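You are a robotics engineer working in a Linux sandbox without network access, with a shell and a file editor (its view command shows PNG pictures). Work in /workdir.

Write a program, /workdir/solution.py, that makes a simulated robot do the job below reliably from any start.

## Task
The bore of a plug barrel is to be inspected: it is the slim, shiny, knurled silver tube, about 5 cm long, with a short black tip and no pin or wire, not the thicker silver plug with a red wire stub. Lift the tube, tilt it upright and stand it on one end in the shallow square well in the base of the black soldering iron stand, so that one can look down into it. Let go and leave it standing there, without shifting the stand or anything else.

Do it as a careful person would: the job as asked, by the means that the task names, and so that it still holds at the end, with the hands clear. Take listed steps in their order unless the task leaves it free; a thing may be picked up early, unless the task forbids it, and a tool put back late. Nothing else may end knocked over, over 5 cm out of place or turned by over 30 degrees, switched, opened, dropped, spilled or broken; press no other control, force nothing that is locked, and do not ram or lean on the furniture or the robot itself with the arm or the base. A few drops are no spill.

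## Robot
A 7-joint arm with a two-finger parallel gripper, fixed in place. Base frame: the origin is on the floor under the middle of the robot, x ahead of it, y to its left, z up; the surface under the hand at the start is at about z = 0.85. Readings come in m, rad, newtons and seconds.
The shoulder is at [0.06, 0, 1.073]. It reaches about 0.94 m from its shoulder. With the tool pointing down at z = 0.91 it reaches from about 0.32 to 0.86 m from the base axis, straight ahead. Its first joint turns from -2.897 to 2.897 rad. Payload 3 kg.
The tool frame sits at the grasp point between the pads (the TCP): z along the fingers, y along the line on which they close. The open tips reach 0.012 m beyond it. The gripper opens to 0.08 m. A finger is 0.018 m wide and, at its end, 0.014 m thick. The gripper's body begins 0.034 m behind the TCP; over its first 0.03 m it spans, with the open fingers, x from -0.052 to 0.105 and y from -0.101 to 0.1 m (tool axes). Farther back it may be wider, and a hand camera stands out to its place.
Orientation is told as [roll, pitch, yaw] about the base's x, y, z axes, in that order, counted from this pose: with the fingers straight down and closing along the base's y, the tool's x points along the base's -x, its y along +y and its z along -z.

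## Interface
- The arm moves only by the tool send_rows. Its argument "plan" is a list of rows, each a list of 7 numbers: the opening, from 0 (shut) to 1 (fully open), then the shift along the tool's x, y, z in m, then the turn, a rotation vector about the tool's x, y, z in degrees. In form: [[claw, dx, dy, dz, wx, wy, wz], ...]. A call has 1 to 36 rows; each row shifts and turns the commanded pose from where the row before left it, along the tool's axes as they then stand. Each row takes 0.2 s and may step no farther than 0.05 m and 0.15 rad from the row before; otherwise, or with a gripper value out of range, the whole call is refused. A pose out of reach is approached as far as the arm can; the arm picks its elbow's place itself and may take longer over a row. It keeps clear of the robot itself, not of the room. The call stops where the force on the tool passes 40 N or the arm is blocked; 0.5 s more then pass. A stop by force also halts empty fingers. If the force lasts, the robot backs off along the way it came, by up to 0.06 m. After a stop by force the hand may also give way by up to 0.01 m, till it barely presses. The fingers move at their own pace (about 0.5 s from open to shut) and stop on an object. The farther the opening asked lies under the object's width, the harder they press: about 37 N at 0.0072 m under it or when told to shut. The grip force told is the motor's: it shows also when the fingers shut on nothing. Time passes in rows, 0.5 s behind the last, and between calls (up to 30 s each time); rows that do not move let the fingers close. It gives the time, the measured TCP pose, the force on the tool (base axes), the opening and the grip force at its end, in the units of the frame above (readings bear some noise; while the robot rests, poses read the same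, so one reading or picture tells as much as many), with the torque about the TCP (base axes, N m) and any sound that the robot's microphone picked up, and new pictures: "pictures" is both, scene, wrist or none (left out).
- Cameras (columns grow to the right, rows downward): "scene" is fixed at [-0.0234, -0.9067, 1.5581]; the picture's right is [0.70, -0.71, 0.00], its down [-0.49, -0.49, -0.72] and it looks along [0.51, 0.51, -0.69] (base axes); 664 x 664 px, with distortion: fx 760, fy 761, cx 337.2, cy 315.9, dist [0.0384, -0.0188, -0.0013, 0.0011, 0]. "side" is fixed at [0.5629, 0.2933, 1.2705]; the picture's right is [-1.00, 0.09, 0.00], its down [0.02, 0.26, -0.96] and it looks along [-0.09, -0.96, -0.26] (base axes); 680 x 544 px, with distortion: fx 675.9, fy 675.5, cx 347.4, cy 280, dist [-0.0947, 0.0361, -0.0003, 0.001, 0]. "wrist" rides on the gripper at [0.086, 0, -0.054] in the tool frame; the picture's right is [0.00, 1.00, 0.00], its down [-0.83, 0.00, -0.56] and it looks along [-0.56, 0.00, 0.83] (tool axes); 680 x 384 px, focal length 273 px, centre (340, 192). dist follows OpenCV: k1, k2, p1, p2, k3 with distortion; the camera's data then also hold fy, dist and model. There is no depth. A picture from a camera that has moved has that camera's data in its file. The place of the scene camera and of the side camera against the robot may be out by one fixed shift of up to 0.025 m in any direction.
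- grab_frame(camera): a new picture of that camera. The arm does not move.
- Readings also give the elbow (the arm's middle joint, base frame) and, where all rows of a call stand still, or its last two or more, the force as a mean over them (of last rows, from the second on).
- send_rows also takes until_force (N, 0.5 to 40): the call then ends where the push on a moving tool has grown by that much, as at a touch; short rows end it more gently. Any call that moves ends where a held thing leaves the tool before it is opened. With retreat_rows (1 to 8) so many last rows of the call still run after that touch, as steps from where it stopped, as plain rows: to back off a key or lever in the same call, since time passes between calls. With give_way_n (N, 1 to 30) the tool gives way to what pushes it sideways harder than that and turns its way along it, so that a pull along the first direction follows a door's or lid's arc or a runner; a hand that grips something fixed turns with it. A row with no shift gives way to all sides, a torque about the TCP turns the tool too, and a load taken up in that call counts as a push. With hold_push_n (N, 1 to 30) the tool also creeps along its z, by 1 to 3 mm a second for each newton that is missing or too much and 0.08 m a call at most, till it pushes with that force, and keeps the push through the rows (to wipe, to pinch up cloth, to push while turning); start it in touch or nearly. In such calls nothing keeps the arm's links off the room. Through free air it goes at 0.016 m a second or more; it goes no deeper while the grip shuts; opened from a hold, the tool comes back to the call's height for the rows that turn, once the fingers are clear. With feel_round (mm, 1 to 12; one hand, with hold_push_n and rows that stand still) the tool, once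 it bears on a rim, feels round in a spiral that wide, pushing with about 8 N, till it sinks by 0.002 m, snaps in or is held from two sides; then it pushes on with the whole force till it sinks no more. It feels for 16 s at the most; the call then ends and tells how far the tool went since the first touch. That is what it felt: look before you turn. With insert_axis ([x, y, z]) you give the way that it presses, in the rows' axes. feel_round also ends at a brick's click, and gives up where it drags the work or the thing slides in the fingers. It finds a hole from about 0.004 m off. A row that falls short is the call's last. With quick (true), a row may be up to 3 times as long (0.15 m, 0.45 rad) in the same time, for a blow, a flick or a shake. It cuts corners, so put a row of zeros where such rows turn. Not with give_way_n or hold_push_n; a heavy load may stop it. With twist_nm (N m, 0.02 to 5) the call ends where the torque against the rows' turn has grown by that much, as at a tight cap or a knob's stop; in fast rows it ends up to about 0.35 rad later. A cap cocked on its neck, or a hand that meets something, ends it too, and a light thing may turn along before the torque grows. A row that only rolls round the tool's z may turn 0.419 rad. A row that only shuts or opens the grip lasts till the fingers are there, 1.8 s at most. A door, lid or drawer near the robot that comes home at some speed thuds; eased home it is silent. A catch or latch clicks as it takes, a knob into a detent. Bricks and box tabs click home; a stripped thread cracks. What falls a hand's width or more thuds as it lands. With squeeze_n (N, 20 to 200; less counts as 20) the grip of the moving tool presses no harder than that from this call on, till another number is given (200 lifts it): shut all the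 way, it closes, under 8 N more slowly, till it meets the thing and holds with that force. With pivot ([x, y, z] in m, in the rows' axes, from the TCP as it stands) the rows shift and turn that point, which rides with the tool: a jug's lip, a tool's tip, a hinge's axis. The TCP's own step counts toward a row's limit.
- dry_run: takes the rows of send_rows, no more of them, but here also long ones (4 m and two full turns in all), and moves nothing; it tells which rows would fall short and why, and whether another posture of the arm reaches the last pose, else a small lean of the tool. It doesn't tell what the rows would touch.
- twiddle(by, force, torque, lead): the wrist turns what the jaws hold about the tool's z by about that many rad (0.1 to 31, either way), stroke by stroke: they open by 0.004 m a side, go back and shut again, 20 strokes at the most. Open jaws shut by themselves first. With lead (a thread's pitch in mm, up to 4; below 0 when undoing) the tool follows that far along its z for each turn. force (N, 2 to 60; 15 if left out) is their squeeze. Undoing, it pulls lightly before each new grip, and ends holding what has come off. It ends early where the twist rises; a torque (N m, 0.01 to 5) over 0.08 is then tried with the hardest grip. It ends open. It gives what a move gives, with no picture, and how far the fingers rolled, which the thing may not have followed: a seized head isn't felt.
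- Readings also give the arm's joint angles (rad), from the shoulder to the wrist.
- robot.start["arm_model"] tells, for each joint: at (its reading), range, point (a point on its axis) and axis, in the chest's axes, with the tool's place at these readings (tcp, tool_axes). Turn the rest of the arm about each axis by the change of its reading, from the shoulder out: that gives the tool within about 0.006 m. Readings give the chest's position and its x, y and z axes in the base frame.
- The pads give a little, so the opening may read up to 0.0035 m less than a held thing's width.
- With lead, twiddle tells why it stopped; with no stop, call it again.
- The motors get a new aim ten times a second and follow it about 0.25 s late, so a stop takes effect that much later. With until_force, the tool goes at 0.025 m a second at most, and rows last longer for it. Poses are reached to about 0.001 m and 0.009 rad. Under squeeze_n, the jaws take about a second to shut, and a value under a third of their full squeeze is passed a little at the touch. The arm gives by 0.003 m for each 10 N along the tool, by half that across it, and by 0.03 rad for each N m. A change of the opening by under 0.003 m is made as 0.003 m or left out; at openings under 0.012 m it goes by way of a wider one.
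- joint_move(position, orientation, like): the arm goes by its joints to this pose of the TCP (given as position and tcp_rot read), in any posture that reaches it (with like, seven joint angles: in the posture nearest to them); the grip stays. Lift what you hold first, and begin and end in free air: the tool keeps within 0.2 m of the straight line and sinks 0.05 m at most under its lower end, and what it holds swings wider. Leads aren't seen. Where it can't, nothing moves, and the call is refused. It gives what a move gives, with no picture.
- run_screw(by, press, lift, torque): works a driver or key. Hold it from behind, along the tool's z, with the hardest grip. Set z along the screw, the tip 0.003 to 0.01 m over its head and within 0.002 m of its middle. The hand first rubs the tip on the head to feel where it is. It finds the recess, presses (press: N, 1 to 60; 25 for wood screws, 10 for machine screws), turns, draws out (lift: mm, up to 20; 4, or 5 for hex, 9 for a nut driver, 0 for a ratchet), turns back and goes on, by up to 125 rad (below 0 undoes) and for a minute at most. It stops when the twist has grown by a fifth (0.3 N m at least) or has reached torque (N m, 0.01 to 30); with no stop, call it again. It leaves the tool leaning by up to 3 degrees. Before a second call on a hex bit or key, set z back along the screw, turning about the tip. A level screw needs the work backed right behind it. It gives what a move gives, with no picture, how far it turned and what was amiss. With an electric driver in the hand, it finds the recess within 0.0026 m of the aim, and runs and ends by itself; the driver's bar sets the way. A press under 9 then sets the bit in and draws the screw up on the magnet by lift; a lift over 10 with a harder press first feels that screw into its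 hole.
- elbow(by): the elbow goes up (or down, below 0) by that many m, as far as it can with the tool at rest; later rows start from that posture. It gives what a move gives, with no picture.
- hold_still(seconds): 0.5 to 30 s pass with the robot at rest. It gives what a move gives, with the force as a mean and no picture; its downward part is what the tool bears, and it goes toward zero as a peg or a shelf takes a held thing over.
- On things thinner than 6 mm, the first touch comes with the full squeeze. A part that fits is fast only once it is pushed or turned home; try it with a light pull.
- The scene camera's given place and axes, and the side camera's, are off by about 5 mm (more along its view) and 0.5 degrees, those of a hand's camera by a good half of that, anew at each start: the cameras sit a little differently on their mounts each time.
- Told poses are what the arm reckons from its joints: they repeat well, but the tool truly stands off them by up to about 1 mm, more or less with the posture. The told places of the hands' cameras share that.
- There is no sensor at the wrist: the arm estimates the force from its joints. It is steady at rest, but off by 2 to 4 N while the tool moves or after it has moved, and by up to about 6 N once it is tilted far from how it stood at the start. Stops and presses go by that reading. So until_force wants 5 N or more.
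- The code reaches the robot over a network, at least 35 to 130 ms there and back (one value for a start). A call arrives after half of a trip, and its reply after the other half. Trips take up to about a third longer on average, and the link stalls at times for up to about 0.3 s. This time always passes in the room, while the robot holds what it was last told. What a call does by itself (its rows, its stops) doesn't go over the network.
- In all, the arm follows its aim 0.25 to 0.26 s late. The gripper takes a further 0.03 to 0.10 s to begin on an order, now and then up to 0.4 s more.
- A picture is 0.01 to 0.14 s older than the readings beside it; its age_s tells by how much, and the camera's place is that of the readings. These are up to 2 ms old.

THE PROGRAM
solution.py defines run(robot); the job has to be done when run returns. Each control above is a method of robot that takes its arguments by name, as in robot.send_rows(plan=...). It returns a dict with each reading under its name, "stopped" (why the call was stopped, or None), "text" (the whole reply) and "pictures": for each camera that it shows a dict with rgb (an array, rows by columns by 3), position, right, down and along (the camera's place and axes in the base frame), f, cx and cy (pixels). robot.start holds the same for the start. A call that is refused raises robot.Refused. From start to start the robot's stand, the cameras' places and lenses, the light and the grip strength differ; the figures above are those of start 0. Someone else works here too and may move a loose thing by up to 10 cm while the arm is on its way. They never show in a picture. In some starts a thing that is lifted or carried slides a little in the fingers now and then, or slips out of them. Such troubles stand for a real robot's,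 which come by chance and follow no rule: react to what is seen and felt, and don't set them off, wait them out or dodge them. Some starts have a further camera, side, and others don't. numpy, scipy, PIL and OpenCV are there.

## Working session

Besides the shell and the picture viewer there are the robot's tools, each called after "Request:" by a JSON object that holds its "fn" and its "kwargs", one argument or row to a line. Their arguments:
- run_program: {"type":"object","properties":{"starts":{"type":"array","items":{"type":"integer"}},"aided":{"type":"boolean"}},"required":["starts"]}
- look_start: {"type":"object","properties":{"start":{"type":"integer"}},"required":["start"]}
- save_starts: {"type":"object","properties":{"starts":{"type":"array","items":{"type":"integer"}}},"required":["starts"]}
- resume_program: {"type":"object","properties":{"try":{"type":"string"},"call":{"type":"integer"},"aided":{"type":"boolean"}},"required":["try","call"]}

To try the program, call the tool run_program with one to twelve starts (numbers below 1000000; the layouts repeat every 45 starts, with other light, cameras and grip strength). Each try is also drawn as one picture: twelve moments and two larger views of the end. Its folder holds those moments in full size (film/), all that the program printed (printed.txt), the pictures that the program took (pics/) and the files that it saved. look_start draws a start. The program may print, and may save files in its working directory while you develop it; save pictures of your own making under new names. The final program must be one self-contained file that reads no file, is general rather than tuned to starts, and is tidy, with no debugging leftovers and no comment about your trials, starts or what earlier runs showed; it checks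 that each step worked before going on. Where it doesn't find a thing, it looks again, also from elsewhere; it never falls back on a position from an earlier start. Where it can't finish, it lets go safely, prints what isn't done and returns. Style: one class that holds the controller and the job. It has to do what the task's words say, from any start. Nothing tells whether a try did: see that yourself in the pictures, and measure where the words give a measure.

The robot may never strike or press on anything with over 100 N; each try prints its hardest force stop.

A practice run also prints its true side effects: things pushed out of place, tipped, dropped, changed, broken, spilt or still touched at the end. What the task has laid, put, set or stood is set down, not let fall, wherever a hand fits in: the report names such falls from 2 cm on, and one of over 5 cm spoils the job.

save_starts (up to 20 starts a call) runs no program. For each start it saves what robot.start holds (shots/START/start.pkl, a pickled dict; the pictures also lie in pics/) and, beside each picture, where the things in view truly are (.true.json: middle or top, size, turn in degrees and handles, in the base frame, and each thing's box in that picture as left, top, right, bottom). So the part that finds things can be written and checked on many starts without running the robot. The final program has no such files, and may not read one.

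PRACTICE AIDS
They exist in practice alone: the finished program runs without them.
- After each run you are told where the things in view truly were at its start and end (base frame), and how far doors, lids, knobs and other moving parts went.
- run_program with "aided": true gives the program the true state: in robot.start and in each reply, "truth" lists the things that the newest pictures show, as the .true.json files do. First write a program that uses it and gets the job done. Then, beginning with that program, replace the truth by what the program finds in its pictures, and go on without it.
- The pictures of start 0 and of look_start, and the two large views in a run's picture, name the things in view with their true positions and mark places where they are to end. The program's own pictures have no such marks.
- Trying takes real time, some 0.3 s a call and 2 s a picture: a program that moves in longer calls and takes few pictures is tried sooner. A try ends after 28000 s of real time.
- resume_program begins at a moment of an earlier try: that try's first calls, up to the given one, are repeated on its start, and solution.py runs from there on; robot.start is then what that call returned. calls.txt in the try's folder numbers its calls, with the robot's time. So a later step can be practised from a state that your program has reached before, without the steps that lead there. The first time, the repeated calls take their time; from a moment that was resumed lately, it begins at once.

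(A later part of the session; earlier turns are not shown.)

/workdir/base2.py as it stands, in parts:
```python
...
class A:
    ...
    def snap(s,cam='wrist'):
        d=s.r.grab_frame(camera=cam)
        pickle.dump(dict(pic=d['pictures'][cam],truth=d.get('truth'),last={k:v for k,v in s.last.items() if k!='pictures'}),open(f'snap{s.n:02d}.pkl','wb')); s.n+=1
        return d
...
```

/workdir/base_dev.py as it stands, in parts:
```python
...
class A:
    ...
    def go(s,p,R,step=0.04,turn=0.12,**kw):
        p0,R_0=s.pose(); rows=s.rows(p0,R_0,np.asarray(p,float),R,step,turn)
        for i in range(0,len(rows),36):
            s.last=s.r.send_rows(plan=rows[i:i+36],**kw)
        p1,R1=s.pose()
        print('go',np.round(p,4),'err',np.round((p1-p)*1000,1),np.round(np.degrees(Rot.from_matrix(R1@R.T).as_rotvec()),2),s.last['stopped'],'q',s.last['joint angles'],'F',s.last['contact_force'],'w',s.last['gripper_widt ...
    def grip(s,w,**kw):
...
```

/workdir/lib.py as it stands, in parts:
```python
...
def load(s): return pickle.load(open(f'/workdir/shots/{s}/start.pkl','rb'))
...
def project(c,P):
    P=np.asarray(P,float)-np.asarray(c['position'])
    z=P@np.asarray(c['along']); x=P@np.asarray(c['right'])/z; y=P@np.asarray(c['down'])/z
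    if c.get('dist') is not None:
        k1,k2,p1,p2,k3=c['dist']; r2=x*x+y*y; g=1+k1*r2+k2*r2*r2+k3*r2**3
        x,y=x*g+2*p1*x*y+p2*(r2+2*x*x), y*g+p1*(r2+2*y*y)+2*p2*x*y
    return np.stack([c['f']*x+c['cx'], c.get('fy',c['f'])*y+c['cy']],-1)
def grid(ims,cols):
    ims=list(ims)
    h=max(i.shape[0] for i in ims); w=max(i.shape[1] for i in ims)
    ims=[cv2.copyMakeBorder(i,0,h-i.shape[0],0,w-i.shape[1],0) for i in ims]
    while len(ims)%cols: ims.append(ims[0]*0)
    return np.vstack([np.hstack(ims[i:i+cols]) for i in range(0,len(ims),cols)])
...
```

Request:
{"fn": "run_program", "kwargs": {
  "starts": [3,1],
  "aided": true
}}

```text
start 3: the program ran to its end; ended at 54 s after 51 calls; force stops 0; side effects: none; picture: runs/008_start3/film.png
truly, at the start (base frame, m): knurled plug barrel middle [0.644, -0.522, 0.857], turned 86.0 degrees; iron stand sponge well top [0.348, -0.738, 0.861], turned 167.0 degrees; small jack plug middle [0.371, -0.489, 0.855], turned -142.0 degrees; mini usb plug middle [0.419, -0.437, 0.854], turned -61.0 degrees; usb plug middle [0.459, -0.36, 0.854], turned 7.0 degrees; recorder power key middle [0.501, -0.477, 0.879], slid to -0.0 (shut 0.0, open 0.001); new brass piezo disc middle [0.088, -0.626, 0.85], turned -135.0 degrees; clear plastic tub middle [0.419, -0.602, 0.879], turned -135.0 degrees; recorder gain minus key middle [0.505, -0.493, 0.879], slid to -0.0 (shut 0.0, open 0.001); recorder file key middle [0.512, -0.475, 0.879], slid to -0.0 (shut 0.0, open 0.001); small clear bag middle [0.495, -0.419, 0.85], its own corners [[0.506, -0.363, 0.85], [0.44, -0.433, 0.85], [0.485, -0.476, 0.85], [0.551, -0.406, 0.85]], 100% lying open
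truly, at the end (base frame, m): knurled plug barrel middle [0.644, -0.523, 0.857], turned 172.0 degrees; iron stand sponge well top [0.348, -0.738, 0.861], turned 167.0 degrees; microphone capsule middle [0.6, -0.532, 0.863], turned -135.0 degrees; thick black insulation offcut middle [0.615, -0.509, 0.852], turned -135.0 degrees; xlr plug middle [0.64, -0.487, 0.858], turned 136.0 degrees; thick black insulation offcut middle [0.607, -0.554, 0.852], turned -135.0 degrees; thick black insulation offcut middle [0.586, -0.575, 0.852], turned -135.0 degrees; recorder play key middle [0.542, -0.507, 0.88], slid to -0.0 (shut 0.0, open 0.001); round contact microphone middle [0.638, -0.598, 0.854], turned -69.0 degrees; red insulation offcut middle [0.614, -0.602, 0.851], turned -135.0 degrees; red insulation offcut middle [0.658, -0.603, 0.851], turned -135.0 degrees; recorder stop key middle [0.527, -0.51, 0.879], slid to -0.0 (shut 0.0, open 0.001); cross-head screwdriver middle [0.754, -0.491, 0.861], turned -2.0 degrees; recorder erase key middle [0.536, -0.469, 0.88], slid to -0.0 (shut 0.0, open 0.001); bare jack plug middle [0.555, -0.449, 0.855], turned -90.0 degrees; oval contact microphone middle [0.616, -0.62, 0.854], turned -49.0 degrees
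truly, parts that move: recorder power key slides from 0 (shut) to 1 (open) mm: -0 at the start, -0 to -0 on the way, -0 at the end; recorder gain minus key slides from 0 (shut) to 1 (open) mm: -0 at the start, -0 to -0 on the way, -0 at the end; recorder file key slides from 0 (shut) to 1 (open) mm: -0 at the start, -0 to -0 on the way, -0 at the end; recorder play key slides from 0 (shut) to 1 (open) mm: -0 at the start, -0 to -0 on the way, -0 at the end; recorder stop key slides from 0 (shut) to 1 (open) mm: -0 at the start, -0 to -0 on the way, -0 at the end; recorder erase key slides from 0 (shut) to 1 (open) mm: -0 at the start, -0 to -0 on the way, -0 at the end; recorder mark key slides from 0 (shut) to 1 (open) mm: -0 at the start, -0 to -0 on the way, -0 at the end
9]  F [-0.6, 1.6, 3.5] w 0.0188
go [ 0.6265 -0.521   0.895 ] err [-0.3  0.2 -1.3] [-0.01 -0.06  0.09]  F [-0.6, 0.4, 0.8] w 0.0188
## u -17.4 vl 8.1 z 0.8654 [('knu', [0.644, -0.522], 100.0, 90), ('mic', [0.6, -0.532], -135.0, 0), ('xlr', [0.64, -0.487], 135.0, 6)]
go [ 0.6225 -0.5205  0.895 ] err [ 0.3  0.3 -0.5] [-0.01 -0.06  0.09]  F [-0.4, 0.9, 0.5] w 0.0188
go [ 0.6225 -0.5205  0.865 ] err [ 0.4 -0.2 21.4] [-0.01 -0.06  0.09] stopped in row 4: the force on the tool  F [0.0, 0.6, 2.8] w 0.0188
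go [ 0.6225 -0.5205  0.895 ] err [-0.3  0.4  0.1] [-0.02 -0.11 -0.54]  F [0.6, 0.5, 0.0] w 0.0188
## u -21.1 vl 7.8 z 0.8864 [('knu', [0.644, -0.522], 100.0, 90), ('mic', [0.6, -0.532], -135.0, 0), ('xlr', [0.64, -0.487], 135.0, 6)]
go [ 0.6215 -0.5204  0.895 ] err [-0.2  0.1  0.2] [-0.02 -0.11 -0.42]  F [0.5, 0.2, 0.4] w 0.0188
go [ 0.6215 -0.5204  0.865 ] err [ 0.1  0.1 21.3] [ 0.    0.   -0.42] stopped in row 5: the force on the tool  F [-0.3, 0.1, 2.1] w 0.0188
go [ 0.6215 -0.5204  0.895 ] err [-0.6  0.7 -0.2] [-0.02 -0.11  0.09]  F [-0.2, -0.5, 0.0] w 0.0188
## u -22.4 vl 8.0 z 0.8863 [('knu', [0.644, -0.522], 100.0, 90), ('mic', [0.6, -0.532], -135.0, 0), ('xlr', [0.64, -0.487], 135.0, 6)]
go [ 0.6249 -0.5178  0.895 ] err [-0.6  0.5  0.4] [-0.02 -0.11  0.09]  F [-0.7, 0.2, -0.1] w 0.0188
go [ 0.6249 -0.5178  0.865 ] err [-0.4  0.3 -0.4] [0.   0.   0.09]  F [-1.0, 1.0, -0.1] w 0.0188
go [ 0.6249 -0.5178  0.895 ] err [-0.6  0.1  0. ] [-0.02 -0.11  0.09]  F [-1.0, 0.5, 0.2] w 0.0188
## u -19.9 vl 11.1 z 0.8646 [('knu', [0.644, -0.522], 100.0, 90), ('mic', [0.6, -0.532], -135.0, 0), ('xlr', [0.64, -0.487], 135.0, 6)]
go [ 0.6242 -0.5228  0.895 ] err [-0.8  0.6 -0.4] [0.   0.   0.09]  F [-0.8, 0.9, -0.1] w 0.0188
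go [ 0.6242 -0.5228  0.865 ] err [-0.4  0.2  0.7] [-0.02 -0.11  0.09]  F [-1.3, 0.4, 1.5] w 0.0188
go [ 0.6242 -0.5228  0.895 ] err [-0.7  0.7 -0.7] [-0.02 -0.11  0.09]  F [-0.1, 0.3, -0.6] w 0.0188
## u -19.9 vl 6.0 z 0.8657 [('knu', [0.644, -0.523], 170.0, 90), ('mic', [0.6, -0.532], -135.0, 0), ('xlr', [0.64, -0.487], 135.0, 6)]
go [ 0.6241 -0.5237  0.895 ] err [-0.8 -0.3 -0.3] [0.   0.   0.09]  F [0.4, 0.3, -0.4] w 0.0188
go [ 0.6241 -0.5237  0.865 ] err [-0.5 -0.1  0.7] [-0.02 -0.11  0.09]  F [0.5, 0.3, 1.0] w 0.0188
go [ 0.6241 -0.5237  0.895 ] err [-0.8  0.1 -0.2] [-0.02 -0.11  0.09]  F [-0.5, 0.4, -0.5] w 0.0188
## u -20.0 vl 4.8 z 0.8657 [('knu', [0.644, -0.523], 172.0, 90), ('mic', [0.6, -0.532], -135.0, 0), ('xlr', [0.64, -0.487], 136.0, 6)]

start 1: the program ran to its end; ended at 53 s after 51 calls; force stops 0; side effects: none; picture: runs/008_start1/film.png
truly, at the start (base frame, m): knurled plug barrel middle [0.715, -0.452, 0.857], turned 86.0 degrees; iron stand sponge well top [0.419, -0.667, 0.861], turned 167.0 degrees; small jack plug middle [0.442, -0.419, 0.855], turned -142.0 degrees; mini usb plug middle [0.489, -0.366, 0.854], turned -61.0 degrees; clear plastic tub middle [0.49, -0.531, 0.879], turned -135.0 degrees; taped red lead middle [0.49, -0.53, 0.862], turned -135.0 degrees; recorder power key middle [0.571, -0.407, 0.879], slid to -0.0 (shut 0.0, open 0.001); usb plug middle [0.53, -0.289, 0.854], turned 7.0 degrees; new brass piezo disc middle [0.159, -0.555, 0.85], turned -135.0 degrees; recorder gain minus key middle [0.575, -0.422, 0.879], slid to -0.0 (shut 0.0, open 0.001); soldering iron cord middle [0.38, -0.609, 0.856]; recorder file key middle [0.583, -0.404, 0.879], slid to -0.0 (shut 0.0, open 0.001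); recorder gain plus key middle [0.586, -0.42, 0.879], slid to -0.0 (shut 0.0, open 0.001); recorder record key middle [0.582, -0.443, 0.879], slid to -0.0 (shut 0.0, open 0.001); recorder mark key middle [0.595, -0.401, 0.879], slid to -0.0 (shut 0.0, open 0.001); thick black insulation offcut middle [0.54, -0.491, 0.852], turned -135.0 degrees
truly, at the end (base frame, m): knurled plug barrel middle [0.715, -0.453, 0.857], turned 174.0 degrees; iron stand sponge well top [0.419, -0.667, 0.861], turned 167.0 degrees; microphone capsule middle [0.67, -0.462, 0.863], turned -135.0 degrees; thick black insulation offcut middle [0.685, -0.439, 0.852], turned -135.0 degrees; xlr plug middle [0.71, -0.416, 0.858], turned 136.0 degrees; thick black insulation offcut middle [0.678, -0.483, 0.852], turned -135.0 degrees; thick black insulation offcut middle [0.657, -0.505, 0.852], turned -135.0 degrees; recorder play key middle [0.613, -0.436, 0.88], slid to -0.0 (shut 0.0, open 0.001); round contact microphone middle [0.709, -0.528, 0.854], turned -69.0 degrees; red insulation offcut middle [0.685, -0.532, 0.851], turned -135.0 degrees; red insulation offcut middle [0.729, -0.532, 0.851], turned -135.0 degrees; recorder stop key middle [0.597, -0.44, 0.879], slid to -0.0 (shut 0.0, open 0.001); cross-head screwdriver middle [0.825, -0.42, 0.861], turned -2.0 degrees; oval contact microphone middle [0.687, -0.549, 0.854], turned -49.0 degrees; recorder erase key middle [0.606, -0.399, 0.88], slid to -0.0 (shut 0.0, open 0.001); bare jack plug middle [0.626, -0.378, 0.855], turned -90.0 degrees
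truly, parts that move: recorder power key slides from 0 (shut) to 1 (open) mm: -0 at the start, -0 to -0 on the way, -0 at the end; recorder gain minus key slides from 0 (shut) to 1 (open) mm: -0 at the start, -0 to -0 on the way, -0 at the end; recorder file key slides from 0 (shut) to 1 (open) mm: -0 at the start, -0 to -0 on the way, -0 at the end; recorder gain plus key slides from 0 (shut) to 1 (open) mm: -0 at the start, -0 to -0 on the way, -0 at the end; recorder record key slides from 0 (shut) to 1 (open) mm: -0 at the start, -0 to -0 on the way, -0 at the end; recorder mark key slides from 0 (shut) to 1 (open) mm: -0 at the start, -0 to -0 on the way, -0 at the end; recorder play key slides from 0 (shut) to 1 (open) mm: -0 at the start, -0 to -0 on the way, -0 at the end; recorder stop key slides from 0 (shut) to 1 (open) mm: -0 at the start, -0 to -0 on the way, -0 at the end
0.019
go [ 0.6975 -0.451   0.865 ] err [0.4 0.  0.4] [-0.02 -0.11 -0.02]  F [0.4, -1.0, 0.6] w 0.019
go [ 0.6975 -0.451   0.895 ] err [ 0.5  0.3 -0.1] [-0.02 -0.11 -0.02]  F [0.4, -0.8, 0.3] w 0.019
## u -17.1 vl 8.1 z 0.8654 [('knu', [0.715, -0.452], 172.0, 90), ('mic', [0.67, -0.461], -135.0, 0), ('xlr', [0.71, -0.416], 136.0, 6)]
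go [ 0.6935 -0.4505  0.895 ] err [ 0.5 -0.   0.6] [-0.02 -0.11 -0.02]  F [1.1, -0.8, 0.9] w 0.019
go [ 0.6935 -0.4505  0.865 ] err [0.3 0.2 0.1] [-0.02 -0.11 -0.02]  F [1.2, -1.2, 1.0] w 0.019
go [ 0.6935 -0.4505  0.895 ] err [0.9 0.4 0.3] [-0.03 -0.23 -0.02]  F [1.1, -0.9, 0.4] w 0.019
## u -21.2 vl 8.2 z 0.8651 [('knu', [0.715, -0.452], 172.0, 90), ('mic', [0.67, -0.461], -135.0, 0), ('xlr', [0.71, -0.416], 136.0, 6)]
go [ 0.6925 -0.4504  0.895 ] err [ 0.9 -0.5  0. ] [-0.02 -0.11 -0.02]  F [1.3, 0.0, 1.0] w 0.019
go [ 0.6925 -0.4504  0.865 ] err [ 1.3  0.1 20.3] [-0.13 -0.1  -0.02] stopped in row 5: the force on the tool  F [0.3, -1.0, 1.1] w 0.019
go [ 0.6925 -0.4504  0.895 ] err [-0.5 -0.3  0.1] [ 0.23 -0.03  0.09]  F [1.9, -1.5, 0.4] w 0.019
## u -21.2 vl 8.2 z 0.8853 [('knu', [0.715, -0.452], 172.0, 90), ('mic', [0.67, -0.462], -135.0, 0), ('xlr', [0.71, -0.416], 136.0, 6)]
go [ 0.6959 -0.4478  0.895 ] err [-0.2 -0.2  0.1] [0.36 0.07 0.04]  F [1.4, -2.8, 1.8] w 0.019
go [ 0.6959 -0.4478  0.865 ] err [-0.5 -0.1 -0.3] [0.36 0.07 0.04]  F [1.1, -0.3, 1.7] w 0.019
go [ 0.6959 -0.4478  0.895 ] err [-0.5 -0.2 -0.2] [0.36 0.07 0.04]  F [2.0, -1.0, 0.8] w 0.019
## u -20.0 vl 10.8 z 0.8647 [('knu', [0.715, -0.452], 172.0, 90), ('mic', [0.67, -0.462], -135.0, 0), ('xlr', [0.71, -0.416], 136.0, 6)]
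go [ 0.6952 -0.4528  0.895 ] err [-1.   0.3 -0.9] [0.41 0.06 0.09]  F [0.2, -0.7, 1.6] w 0.019
go [ 0.6952 -0.4528  0.865 ] err [-0.4  0.3 -0.6] [0.3  0.07 0.09]  F [1.1, -1.7, 2.4] w 0.019
go [ 0.6952 -0.4528  0.895 ] err [-0.6  0.2 -0.3] [ 0.3   0.07 -0.02]  F [0.2, -1.7, -1.3] w 0.019
## u -19.9 vl 6.2 z 0.8644 [('knu', [0.715, -0.452], 173.0, 90), ('mic', [0.67, -0.462], -135.0, 0), ('xlr', [0.71, -0.416], 136.0, 6)]
go [ 0.6951 -0.4537  0.895 ] err [-0.9 -0.4 -0.7] [0.3  0.07 0.09]  F [0.5, -1.4, 0.2] w 0.019
go [ 0.6951 -0.4537  0.865 ] err [-0.5  0.2 -0.6] [ 0.3   0.07 -0.02]  F [0.3, -0.3, 1.6] w 0.019
go [ 0.6951 -0.4537  0.895 ] err [-0.6  0.2 -0.5] [0.3  0.07 0.09]  F [0.9, -1.1, -0.7] w 0.019
## u -20.0 vl 5.2 z 0.8644 [('knu', [0.715, -0.453], 174.0, 90), ('mic', [0.67, -0.462], -135.0, 0), ('xlr', [0.71, -0.416], 136.0, 6)]
```

```bash
cd /workdir; grep -h '##' runs/008_start3/printed.txt runs/008_start1/printed.txt | cut -c1-170; cat runs/008_start3/printed.txt | grep -v '##' | head -24| cut -c1-150
```

```text
## u -19.0 vl 7.6 z 0.8657 [('knu', [0.644, -0.522], 86.0, 90), ('mic', [0.6, -0.532], -135.0, 0), ('xlr', [0.64, -0.487], 135.0, 6)]
## u -19.8 vl 8.8 z 0.8656 [('knu', [0.644, -0.522], 86.0, 90), ('mic', [0.6, -0.532], -135.0, 0), ('xlr', [0.64, -0.487], 135.0, 6)]
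## u -18.5 vl 7.4 z 0.8655 [('knu', [0.644, -0.522], 86.0, 90), ('mic', [0.6, -0.532], -135.0, 0), ('xlr', [0.64, -0.487], 135.0, 6)]
## u -20.3 vl 8.1 z 0.8656 [('knu', [0.644, -0.522], 86.0, 90), ('mic', [0.6, -0.532], -135.0, 0), ('xlr', [0.64, -0.487], 135.0, 6)]
## u -19.3 vl 6.6 z 0.8656 [('knu', [0.644, -0.522], 100.0, 90), ('mic', [0.6, -0.532], -135.0, 0), ('xlr', [0.64, -0.487], 135.0, 6)]
## u -19.2 vl 9.9 z 0.8656 [('knu', [0.644, -0.522], 100.0, 90), ('mic', [0.6, -0.532], -135.0, 0), ('xlr', [0.64, -0.487], 135.0, 6)]
## u -17.4 vl 8.1 z 0.8654 [('knu', [0.644, -0.522], 100.0, 90), ('mic', [0.6, -0.532], -135.0, 0), ('xlr', [0.64, -0.487], 135.0, 6)]
## u -21.1 vl 7.8 z 0.8864 [('knu', [0.644, -0.522], 100.0, 90), ('mic', [0.6, -0.532], -135.0, 0), ('xlr', [0.64, -0.487], 135.0, 6)]
## u -22.4 vl 8.0 z 0.8863 [('knu', [0.644, -0.522], 100.0, 90), ('mic', [0.6, -0.532], -135.0, 0), ('xlr', [0.64, -0.487], 135.0, 6)]
## u -19.9 vl 11.1 z 0.8646 [('knu', [0.644, -0.522], 100.0, 90), ('mic', [0.6, -0.532], -135.0, 0), ('xlr', [0.64, -0.487], 135.0, 6)]
## u -19.9 vl 6.0 z 0.8657 [('knu', [0.644, -0.523], 170.0, 90), ('mic', [0.6, -0.532], -135.0, 0), ('xlr', [0.64, -0.487], 135.0, 6)]
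## u -20.0 vl 4.8 z 0.8657 [('knu', [0.644, -0.523], 172.0, 90), ('mic', [0.6, -0.532], -135.0, 0), ('xlr', [0.64, -0.487], 136.0, 6)]
## u -19.3 vl 7.6 z 0.865 [('knu', [0.715, -0.452], 86.0, 90), ('mic', [0.67, -0.461], -135.0, 0), ('xlr', [0.711, -0.416], 135.0, 6)]
## u -19.2 vl 8.7 z 0.8648 [('knu', [0.715, -0.452], 86.0, 90), ('mic', [0.67, -0.461], -135.0, 0), ('xlr', [0.711, -0.416], 135.0, 6)]
## u -18.5 vl 7.8 z 0.8655 [('knu', [0.715, -0.452], 148.0, 90), ('mic', [0.67, -0.461], -135.0, 0), ('xlr', [0.711, -0.416], 135.0, 6)]
## u -20.0 vl 7.4 z 0.8649 [('knu', [0.715, -0.452], 148.0, 90), ('mic', [0.67, -0.461], -135.0, 0), ('xlr', [0.711, -0.416], 135.0, 6)]
## u -19.7 vl 6.5 z 0.8696 [('knu', [0.715, -0.452], 172.0, 90), ('mic', [0.67, -0.461], -135.0, 0), ('xlr', [0.71, -0.416], 136.0, 6)]
## u -19.0 vl 10.4 z 0.8653 [('knu', [0.715, -0.452], 172.0, 90), ('mic', [0.67, -0.461], -135.0, 0), ('xlr', [0.71, -0.416], 136.0, 6)]
## u -17.1 vl 8.1 z 0.8654 [('knu', [0.715, -0.452], 172.0, 90), ('mic', [0.67, -0.461], -135.0, 0), ('xlr', [0.71, -0.416], 136.0, 6)]
## u -21.2 vl 8.2 z 0.8651 [('knu', [0.715, -0.452], 172.0, 90), ('mic', [0.67, -0.461], -135.0, 0), ('xlr', [0.71, -0.416], 136.0, 6)]
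## u -21.2 vl 8.2 z 0.8853 [('knu', [0.715, -0.452], 172.0, 90), ('mic', [0.67, -0.462], -135.0, 0), ('xlr', [0.71, -0.416], 136.0, 6)]
## u -20.0 vl 10.8 z 0.8647 [('knu', [0.715, -0.452], 172.0, 90), ('mic', [0.67, -0.462], -135.0, 0), ('xlr', [0.71, -0.416], 136.0, 6)]
## u -19.9 vl 6.2 z 0.8644 [('knu', [0.715, -0.452], 173.0, 90), ('mic', [0.67, -0.462], -135.0, 0), ('xlr', [0.71, -0.416], 136.0, 6)]
## u -20.0 vl 5.2 z 0.8644 [('knu', [0.715, -0.453], 174.0, 90), ('mic', [0.67, -0.462], -135.0, 0), ('xlr', [0.71, -0.416], 136.0, 6)]
go [ 0.644 -0.522  0.95 ] err [-0.2 -0.9  0.6] [-0.01 -0.06  0.09]  F [0.0, 0.8, 0.0] w 0.08
grip 0.0188 0.1 [-0.5, 1.0, 0.4] None
high [('knu', [0.644, -0.522], 86.0, 90), ('mic', [0.6, -0.532], -135.0, 0), ('xlr', [0.64, -0.487], 135.0, 6)]
go [ 0.6245 -0.5208  0.895 ] err [-0.3 -0.  -0.3] [-0.14 -0.15  0.09]  F [-0.3, 1.7, 0.6] w 0.0188
go [ 0.6245 -0.5208  0.865 ] err [ 0.4 -0.3  0.7] [-0.01 -0.06  0.09] stopped in row 7: the force on the tool  F [-1.1, 0.5, 0.9] w 0.0188
go [ 0.6245 -0.5208  0.895 ] err [ 0.   0.1 -0.3] [-0.01 -0.06  0.09]  F [-0.2, 0.9, -1.0] w 0.0188
go [ 0.6246 -0.5198  0.895 ] err [-0.2  0.1  0. ] [-0.01 -0.06  0.09]  F [-0.2, 0.4, -0.5] w 0.0188
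go [ 0.6246 -0.5198  0.865 ] err [-0.3 -0.   0.6] [-0.01 -0.06  0.09]  F [0.3, 0.6, 1.2] w 0.0188
go [ 0.6246 -0.5198  0.895 ] err [-0.5  0.2 -0.7] [-0.01 -0.06  0.09]  F [0.1, 0.1, -0.6] w 0.0188
go [ 0.6255 -0.5209  0.895 ] err [-0.5 -0.2  0.2] [-0.01 -0.06  0.09]  F [0.2, -0.1, 0.2] w 0.0188
go [ 0.6255 -0.5209  0.865 ] err [-0.1 -0.5  0.5] [-0.01 -0.06  0.09]  F [-0.9, 1.0, 1.5] w 0.0188
go [ 0.6255 -0.5209  0.895 ] err [-0.4 -0.1 -0.3] [-0.01 -0.06  0.09]  F [-0.7, 0.8, 1.2] w 0.0188
go [ 0.6235 -0.5206  0.895 ] err [ 0.4  0.  -0.4] [-0.01 -0.06  0.09]  F [-0.8, 0.8, 1.4] w 0.0188
go [ 0.6235 -0.5206  0.865 ] err [0.2 0.1 0.6] [-0.01 -0.06  0.09]  F [-1.4, 0.8, 2.8] w 0.0188
go [ 0.6235 -0.5206  0.895 ] err [-0.1  0.3 -0.5] [-0.01 -0.06  0.09]  F [-0.6, 0.8, -0.5] w 0.0188
go [ 0.6243 -0.5218  0.895 ] err [-0.3 -0.1 -0.1] [-0.01 -0.06  0.09]  F [-0.4, 0.3, -0.1] w 0.0188
go [ 0.6243 -0.5218  0.865 ] err [ 0.2 -0.3  0.6] [-0.01 -0.06  0.09]  F [0.4, 0.8, 1.3] w 0.0188
go [ 0.6243 -0.5218  0.895 ] err [-0.4 -0.1 -0.5] [-0.01 -0.06  0.09]  F [0.4, 1.2, -0.9] w 0.0188
go [ 0.6248 -0.5188  0.895 ] err [-0.5  0.4 -0.6] [-0.01 -0.06  0.09]  F [-0.1, 1.5, -0.5] w 0.0188
go [ 0.6248 -0.5188  0.865 ] err [ 0.3 -0.   0.6] [-0.01 -0.06  0.09]  F [1.3, 0.6, 2.8] w 0.0188
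go [ 0.6248 -0.5188  0.895 ] err [-0.5  0.4 -0.6] [-0.01 -0.06  0.09]  F [0.1, 1.3, 0.6] w 0.0188
go [ 0.6265 -0.521   0.895 ] err [-0.1  0.2 -0.3] [-0.01 -0.06  0.09]  F [0.3, 1.7, 0.0] w 0.0188
go [ 0.6265 -0.521   0.865 ] err [0.1 0.1 0.4] [-0.01 -0.06  0.09]  F [-0.6, 1.6, 3.5] w 0.0188
go [ 0.6265 -0.521   0.895 ] err [-0.3  0.2 -1.3] [-0.01 -0.06  0.09]  F [-0.6, 0.4, 0.8] w 0.0188
```

```bash
cd /workdir; cat > t.py <<'E'
import pickle,numpy as np,cv2
from lib import *
ims=[]
for n in (8,9,12,14,15,18,21,22):
    d=pickle.load(open(f'runs/007_start6/snap{n:02d}.pkl','rb')); ims.append(d['pic']['rgb'][:,:,::-1])
cv2.imwrite('v/b.png',grid(ims,2))
E
python t.py; for s in 1 2 3 4 5 6 7 9 10 11 12; do echo == $s; grep -E "^(shut 3|lifted 4|carried|laid|open 7|down 10|shut 11|lifted 12|upright|front|over|touch)" runs/007_start$s/printed.txt | sed -E "s/\{.*'tilt': ([0-9]+).*in hand/t\1/" | tr '\n' ';' | sed 's/  */ /g'; echo; done
```

```text
== 1
shut 3 t90 [-15.8 -0.7 7.7];lifted 4 t90 [-16.1 -0.3 7.7];carried 5 t90 [-16. -0.1 9.3];laid 6 t91 [-16.5 0.2 9.3];open 7 t90 [-16.5 0.2 9.3];down 10 t90 [-11. -0. 19.5];shut 11 t89 [-10.4 -0.4 19.9];lifted 12 t89 [-10.5 -0.3 20.3];upright 13 t179 [-10. -0.2 19.9];front 14 t179 [-10.3 0.2 20.4];over 15 t179 [-11.7 0.3 21. ];over 17 t179 [-11.2 0.5 21.3];touch 18 t179 [-11.7 0.7 21. ];
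== 2
shut 3 t91 [-18. 0.5 7.8];lifted 4 t93 [-18.4 0.7 7.5];carried 5 t92 [-17.1 1.1 6.9];laid 6 t92 [-17. 0.3 7. ];open 7 t90 [-16.2 0.9 9.2];down 10 t90 [-13.2 1.7 17.7];shut 11 t90 [-13.9 1. 18.1];lifted 12 t91 [-13.5 0.3 19.6];upright 13 t176 [-13.1 0.1 22. ];front 14 t175 [-12.4 -1.2 23. ];over 15 t175 [-13.1 -0.4 23.1];over 17 t175 [-13.2 -0.3 22.2];touch 18 t175 [-13.1 -0.3 22.7];
== 3
shut 3 t90 [-17.2 -1.2 8.6];lifted 4 t90 [-17.3 -0.5 8.9];carried 5 t98 [-17.7 -0.4 10.6];laid 6 t94 [-18.6 -0.2 9.3];open 7 t90 [-17.7 -0.1 10.7];down 10 t90 [-13.7 -0.1 18.4];shut 11 t90 [-14.2 0.4 17.9];lifted 12 t92 [-14. 0.1 17.8];upright 13 t178 [-14.2 -0. 18.1];front 14 t179 [-17.7 -0.2 19.2];over 15 t179 [-16.8 0. 19.2];over 17 t179 [-17.4 0.3 19.7];touch 18 t179 [-17.4 -0.3 19. ];
== 4
shut 3 t90 [-16.7 -0.5 9.6];lifted 4 t90 [-16.2 -1.1 9.8];carried 5 t89 [-17.6 -0.7 9.5];laid 6 t90 [-17.5 -0.7 9. ];open 7 t90 [-17. -6.9 10.2];down 10 t90 [-12.8 -7.1 20.9];shut 11 t88 [-15.8 -0.6 22.8];lifted 12 t88 [-15.7 -0.1 22.9];upright 13 t178 [-15.8 -0.3 21.8];front 14 t178 [-15.8 0.8 21. ];over 15 t178 [-16.4 0.4 21. ];over 17 t178 [-15.7 1. 21.3];touch 18 t178 [-16.1 1. 21.1];
== 5
shut 3 t91 [-15.7 -0.6 7.7];lifted 4 t91 [-15.5 -0.5 8.2];carried 5 t100 [-16.4 0.4 9.7];laid 6 t98 [-16.2 0.8 10.4];open 7 t90 [-14.5 -5.4 12.5];down 10 t90 [-11.1 -5.2 17. ];shut 11 t92 [-12.3 -0.2 16.6];lifted 12 t92 [-13. -0.6 16.8];upright 13 t179 [-13.2 0.5 17. ];front 14 t179 [-12.7 0.3 16.9];over 15 t178 [-12.6 -0.7 17.7];over 17 t179 [-13.1 0.2 17. ];touch 18 t178 [-12.9 0.6 17. ];
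== 6
shut 3 t91 [-17.4 0.1 8. ];lifted 4 t91 [-17. 0.4 7.1];carried 5 t91 [-17.8 0.2 7.5];laid 6 t90 [-16.8 0.2 7.1];open 7 t90 [-16.8 0.2 7.1];down 10 t90 [-13.3 1.3 17.4];shut 11 t90 [-13.7 -0.4 17.8];lifted 12 t90 [-13.9 0. 17.7];upright 13 t179 [-13.3 0.4 17.6];front 14 t179 [-14.3 0.1 18.5];over 15 t179 [-14.1 -0.1 18.1];over 17 t180 [-13.7 0.1 18.6];touch 18 t179 [-13.9 0.4 17.7];
== 7
shut 3 t90 [-16.6 -0.8 8.4];lifted 4 t90 [-16.3 -1.1 8. ];carried 5 t90 [-16.8 -0.3 8.8];laid 6 t90 [-17.2 -0.5 9.1];open 7 t90 [-17.3 -0.5 9.1];down 10 t90 [-13.4 -0. 20. ];shut 11 t88 [-13.2 -0.1 20.1];lifted 12 t88 [-14.1 0.4 19.7];upright 13 t178 [-13.7 -0.6 19.7];front 14 t177 [-13.4 0.2 19.4];over 15 t178 [-13.2 0.2 19.8];over 17 t178 [-12.4 0.9 19.4];touch 18 t178 [-12.9 0.3 19.3];
== 9
shut 3 t90 [-16. 0.2 8.4];lifted 4 t90 [-16.1 -0.5 8.4];carried 5 t90 [-15.5 -0.5 8.8];laid 6 t90 [-15.2 0.2 8.4];open 7 t90 [-15.2 0.2 8.2];down 10 t90 [-11.9 1.3 17. ];shut 11 t91 [-12.2 -0.2 17.1];lifted 12 t91 [-12.4 0.3 16.9];upright 13 t179 [-11.5 -0.5 17.3];front 14 t179 [-12. -0.4 17.2];over 15 t179 [-12.1 -0.2 17.3];over 17 t179 [-11.9 -0.8 17. ];touch 18 t179 [-11.9 -0.7 17.5];
== 10
shut 3 t90 [-16.6 0. 9. ];lifted 4 t90 [-15.9 -0.1 9. ];carried 5 t90 [-16.7 -0.7 9.4];laid 6 t90 [-16.6 -0.5 8.8];open 7 t90 [-16.5 5.3 10.1];down 10 t90 [-11.5 3.4 20.1];shut 11 t91 [-11.9 -0.6 20.5];lifted 12 t91 [-11.9 -0.4 20.3];upright 13 t179 [-12.6 -0.2 19.9];front 14 t179 [-12.1 -0. 20.6];over 15 t179 [-12.7 -0.2 19.8];over 17 t179 [-13.3 -0.1 19.8];touch 18 t179 [-12.9 -0.6 20.3];
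== 11
shut 3 t92 [-17. -0.3 7.7];lifted 4 t92 [-17.3 0.1 7.4];carried 5 t92 [-17. -0.5 7.9];laid 6 t90 [-17.4 -0.6 7.1];open 7 t90 [-17.5 -0.6 7.1];down 10 t90 [-13.7 -0.2 17.2];shut 11 t90 [-13.9 -0.3 17.4];lifted 12 t90 [-14.1 -0.7 17.6];upright 13 t178 [-14.6 -0.3 17.8];front 14 t177 [-18.3 -0.7 20. ];over 15 t177 [-19.5 -0.7 20.3];over 17 t178 [-21. -0.4 21.3];touch 18 t178 [-21.3 -0.7 20.9];
== 12
shut 3 t93 [-17. -0.2 6.8];lifted 4 t93 [-17. 0.3 6.6];carried 5 t93 [-17.1 0.4 7.1];laid 6 t93 [-16.3 0.2 7.7];open 7 t90 [-16.4 0.1 7.6];down 10 t90 [-14.1 -0.4 18.6];shut 11 t87 [-13.8 -0. 19.6];lifted 12 t87 [-13.5 0.3 19.6];upright 13 t177 [-13.9 -0.2 18.6];front 14 t177 [-13.8 -0. 19.6];over 15 t177 [-13.2 0. 19.2];over 17 t177 [-13.3 -0.7 19.7];touch 18 t177 [-13.7 0.1 19.6];
```

View /workdir/v/b.png

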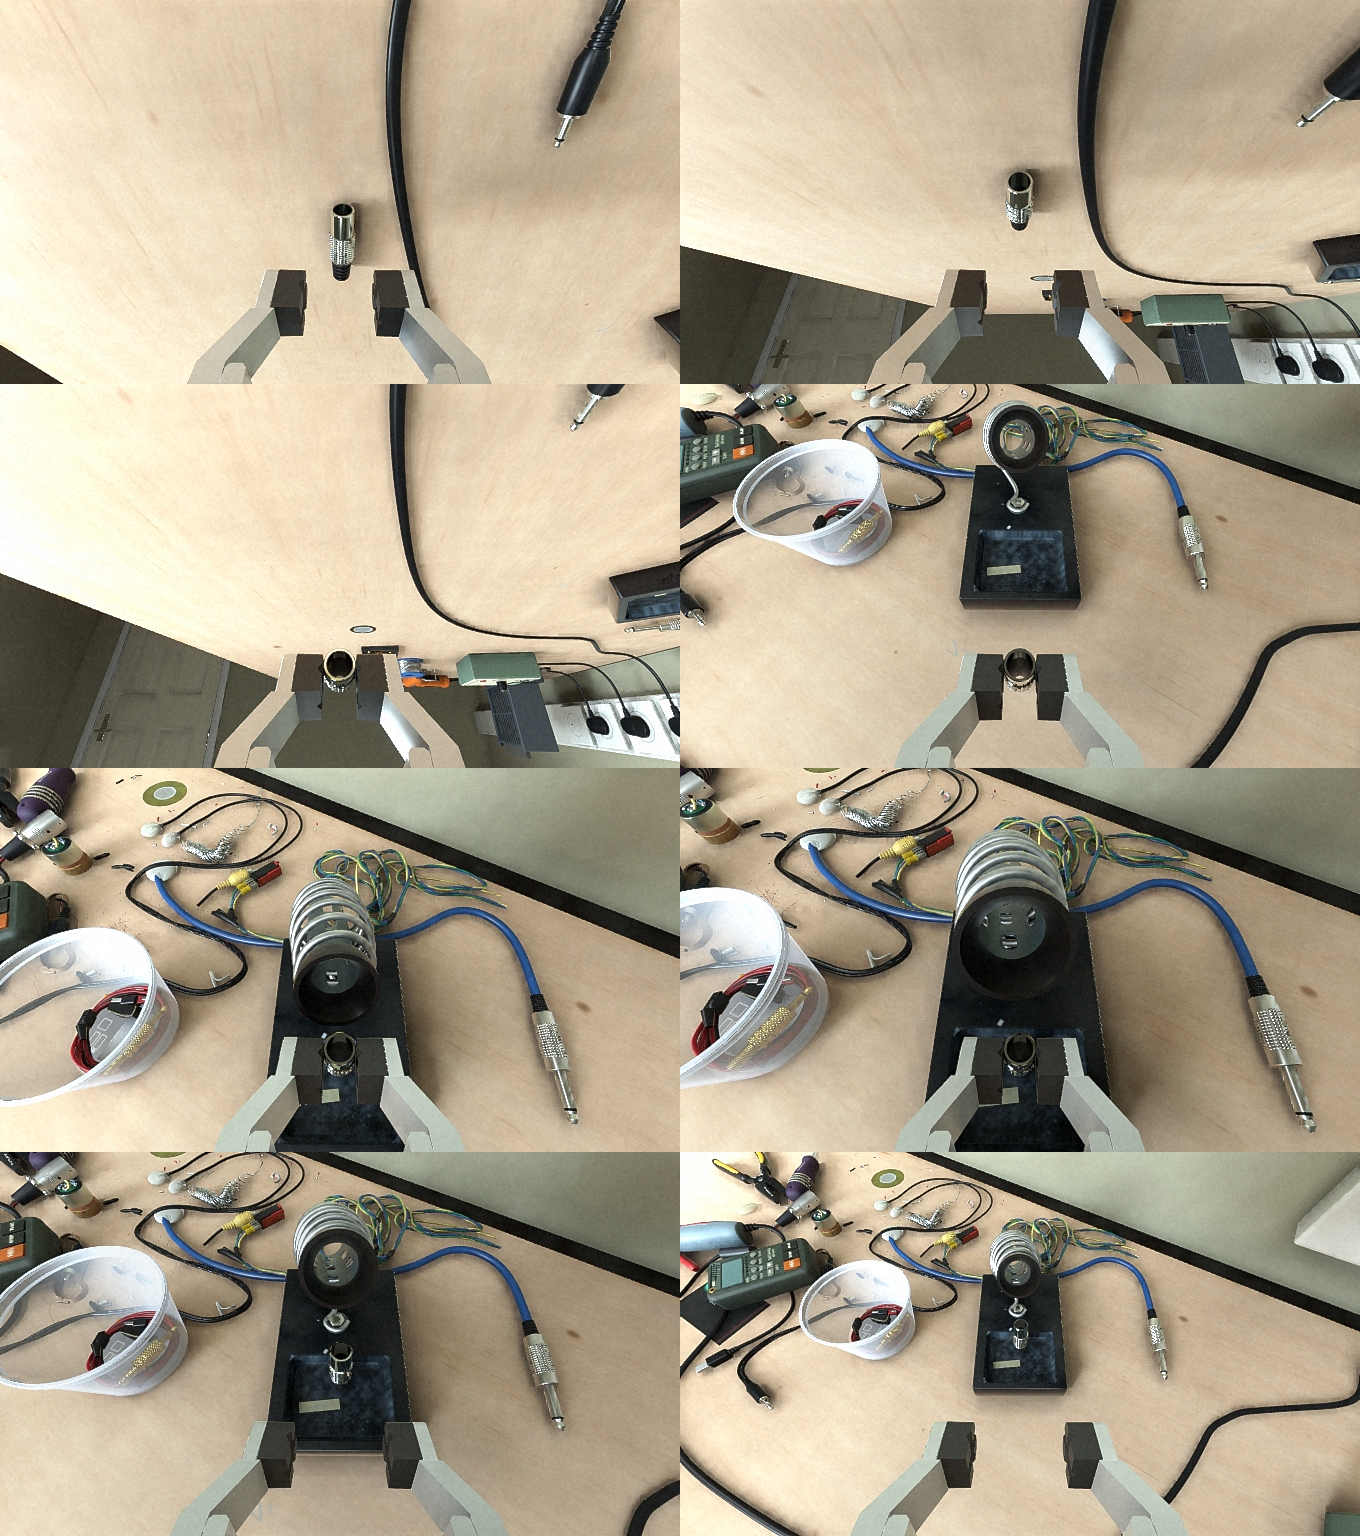

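```bash
cd /workdir; cat > t.py <<'E'
import pickle,numpy as np,cv2
from lib import *
ims=[]
for s in (0,3,5,7,12,20):
    d=load(s); c=d['pictures']['scene']; im=np.ascontiguousarray(c['rgb'][:,:,::-1])
    for az in range(-100,101,20):
        P=np.array([0.06+0.62*np.cos(np.radians(az)),0.62*np.sin(np.radians(az)),0.85])
        if (P-c['position'])@np.array(c['along'])<0.1: continue
        a=project(c,P);b=project(c,P+[0,0,0.18])
        if np.abs(a).max()>3000 or np.abs(b).max()>3000: continue
        cv2.line(im,tuple(map(int,a)),tuple(map(int,b)),(0,0,255),1); cv2.putText(im,str(az),tuple(map(int,a)),0,0.4,(0,255,255),1)
    ims.append(cv2.resize(im,None,fx=0.8,fy=0.8,interpolation=cv2.INTER_AREA))
cv2.imwrite('v/b.png',grid(ims,3))
for s in range(0,60,3):
    d=load(s); print(s,d['position'],d['tcp_rot'],d['joint angles'])
E
python t.py
```

```text
0 [0.4388, -0.1025, 1.1509] [0.0, 0.0, 0.002] [-0.225, -0.525, -0.033, 2.384, -0.017, 1.285, -0.251]
3 [0.2115, -0.3813, 1.1926] [0.0, 0.0, 0.0] [-1.147, -0.473, -0.038, 2.236, -0.017, 1.379, -1.176]
6 [0.3035, -0.2548, 1.1273] [0.0, 0.0, 0.0] [-0.565, -0.668, -0.202, 2.534, -0.131, 1.267, -0.686]
9 [0.1526, -0.4386, 1.1441] [0.0, 0.0, 0.0] [-1.323, -0.346, -0.035, 2.248, -0.012, 1.239, -1.351]
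12 [0.4208, -0.2411, 1.1213] [0.0, 0.0, 0.0] [-0.173, -0.41, -0.37, 2.335, -0.155, 1.196, -0.457]
15 [0.1254, -0.3856, 1.1471] [0.0, 0.0, 0.0] [-1.36, -0.529, -0.035, 2.396, -0.019, 1.274, -1.384]
18 [0.4109, -0.1297, 1.2114] [-0.002, -0.002, 0.002] [-0.279, -0.585, -0.058, 2.274, -0.031, 1.45, -0.325]
21 [0.1143, -0.3594, 1.1126] [0.002, 0.0, -0.002] [-1.391, -0.607, -0.026, 2.543, -0.016, 1.208, -1.405]
24 [0.0544, -0.5553, 1.1588] [0.0, 0.0, 0.0] [-1.576, -0.023, -0.005, 1.869, 0.0, 1.295, -1.581]
27 [0.482, -0.1534, 1.2069] [0.0, 0.0, 0.0] [-0.311, -0.353, -0.031, 2.094, -0.01, 1.398, -0.339]
30 [0.2984, -0.3364, 1.2072] [0.0, 0.0, 0.0] [-0.401, -0.522, -0.433, 2.185, -0.211, 1.44, -0.754]
33 [0.015, -0.4221, 1.1502] [0.002, -0.002, -0.005] [-1.642, -0.421, -0.031, 2.299, -0.01, 1.265, -1.662]
36 [0.2391, -0.3574, 1.1463] [0.002, 0.0, 0.0] [-1.068, -0.499, -0.033, 2.374, -0.016, 1.267, -1.091]
39 [0.3983, -0.2899, 1.1687] [-0.002, 0.0, 0.002] [-0.18, -0.408, -0.45, 2.197, -0.18, 1.319, -0.553]
42 [0.5548, -0.0476, 1.1971] [0.0, 0.0, 0.0] [-0.051, -0.206, -0.04, 1.976, -0.009, 1.372, -0.089]
45 [0.5094, -0.1353, 1.2158] [0.0, 0.0, 0.0] [-0.251, -0.29, -0.035, 2.012, -0.01, 1.419, -0.284]
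48 [0.3368, -0.2977, 1.2189] [0.002, 0.0, -0.002] [-0.449, -0.504, -0.29, 2.171, -0.138, 1.459, -0.688]
51 [0.3797, -0.1388, 1.1534] [-0.002, 0.0, 0.0] [-0.351, -0.674, -0.047, 2.484, -0.031, 1.33, -0.379]
54 [0.2856, -0.4179, 1.1643] [0.0, -0.002, 0.0] [-1.038, -0.271, -0.033, 2.126, -0.009, 1.286, -1.07]
57 [0.2065, -0.3654, 1.1294] [-0.002, 0.0, 0.002] [-1.166, -0.517, -0.019, 2.431, -0.012, 1.223, -1.18]
```

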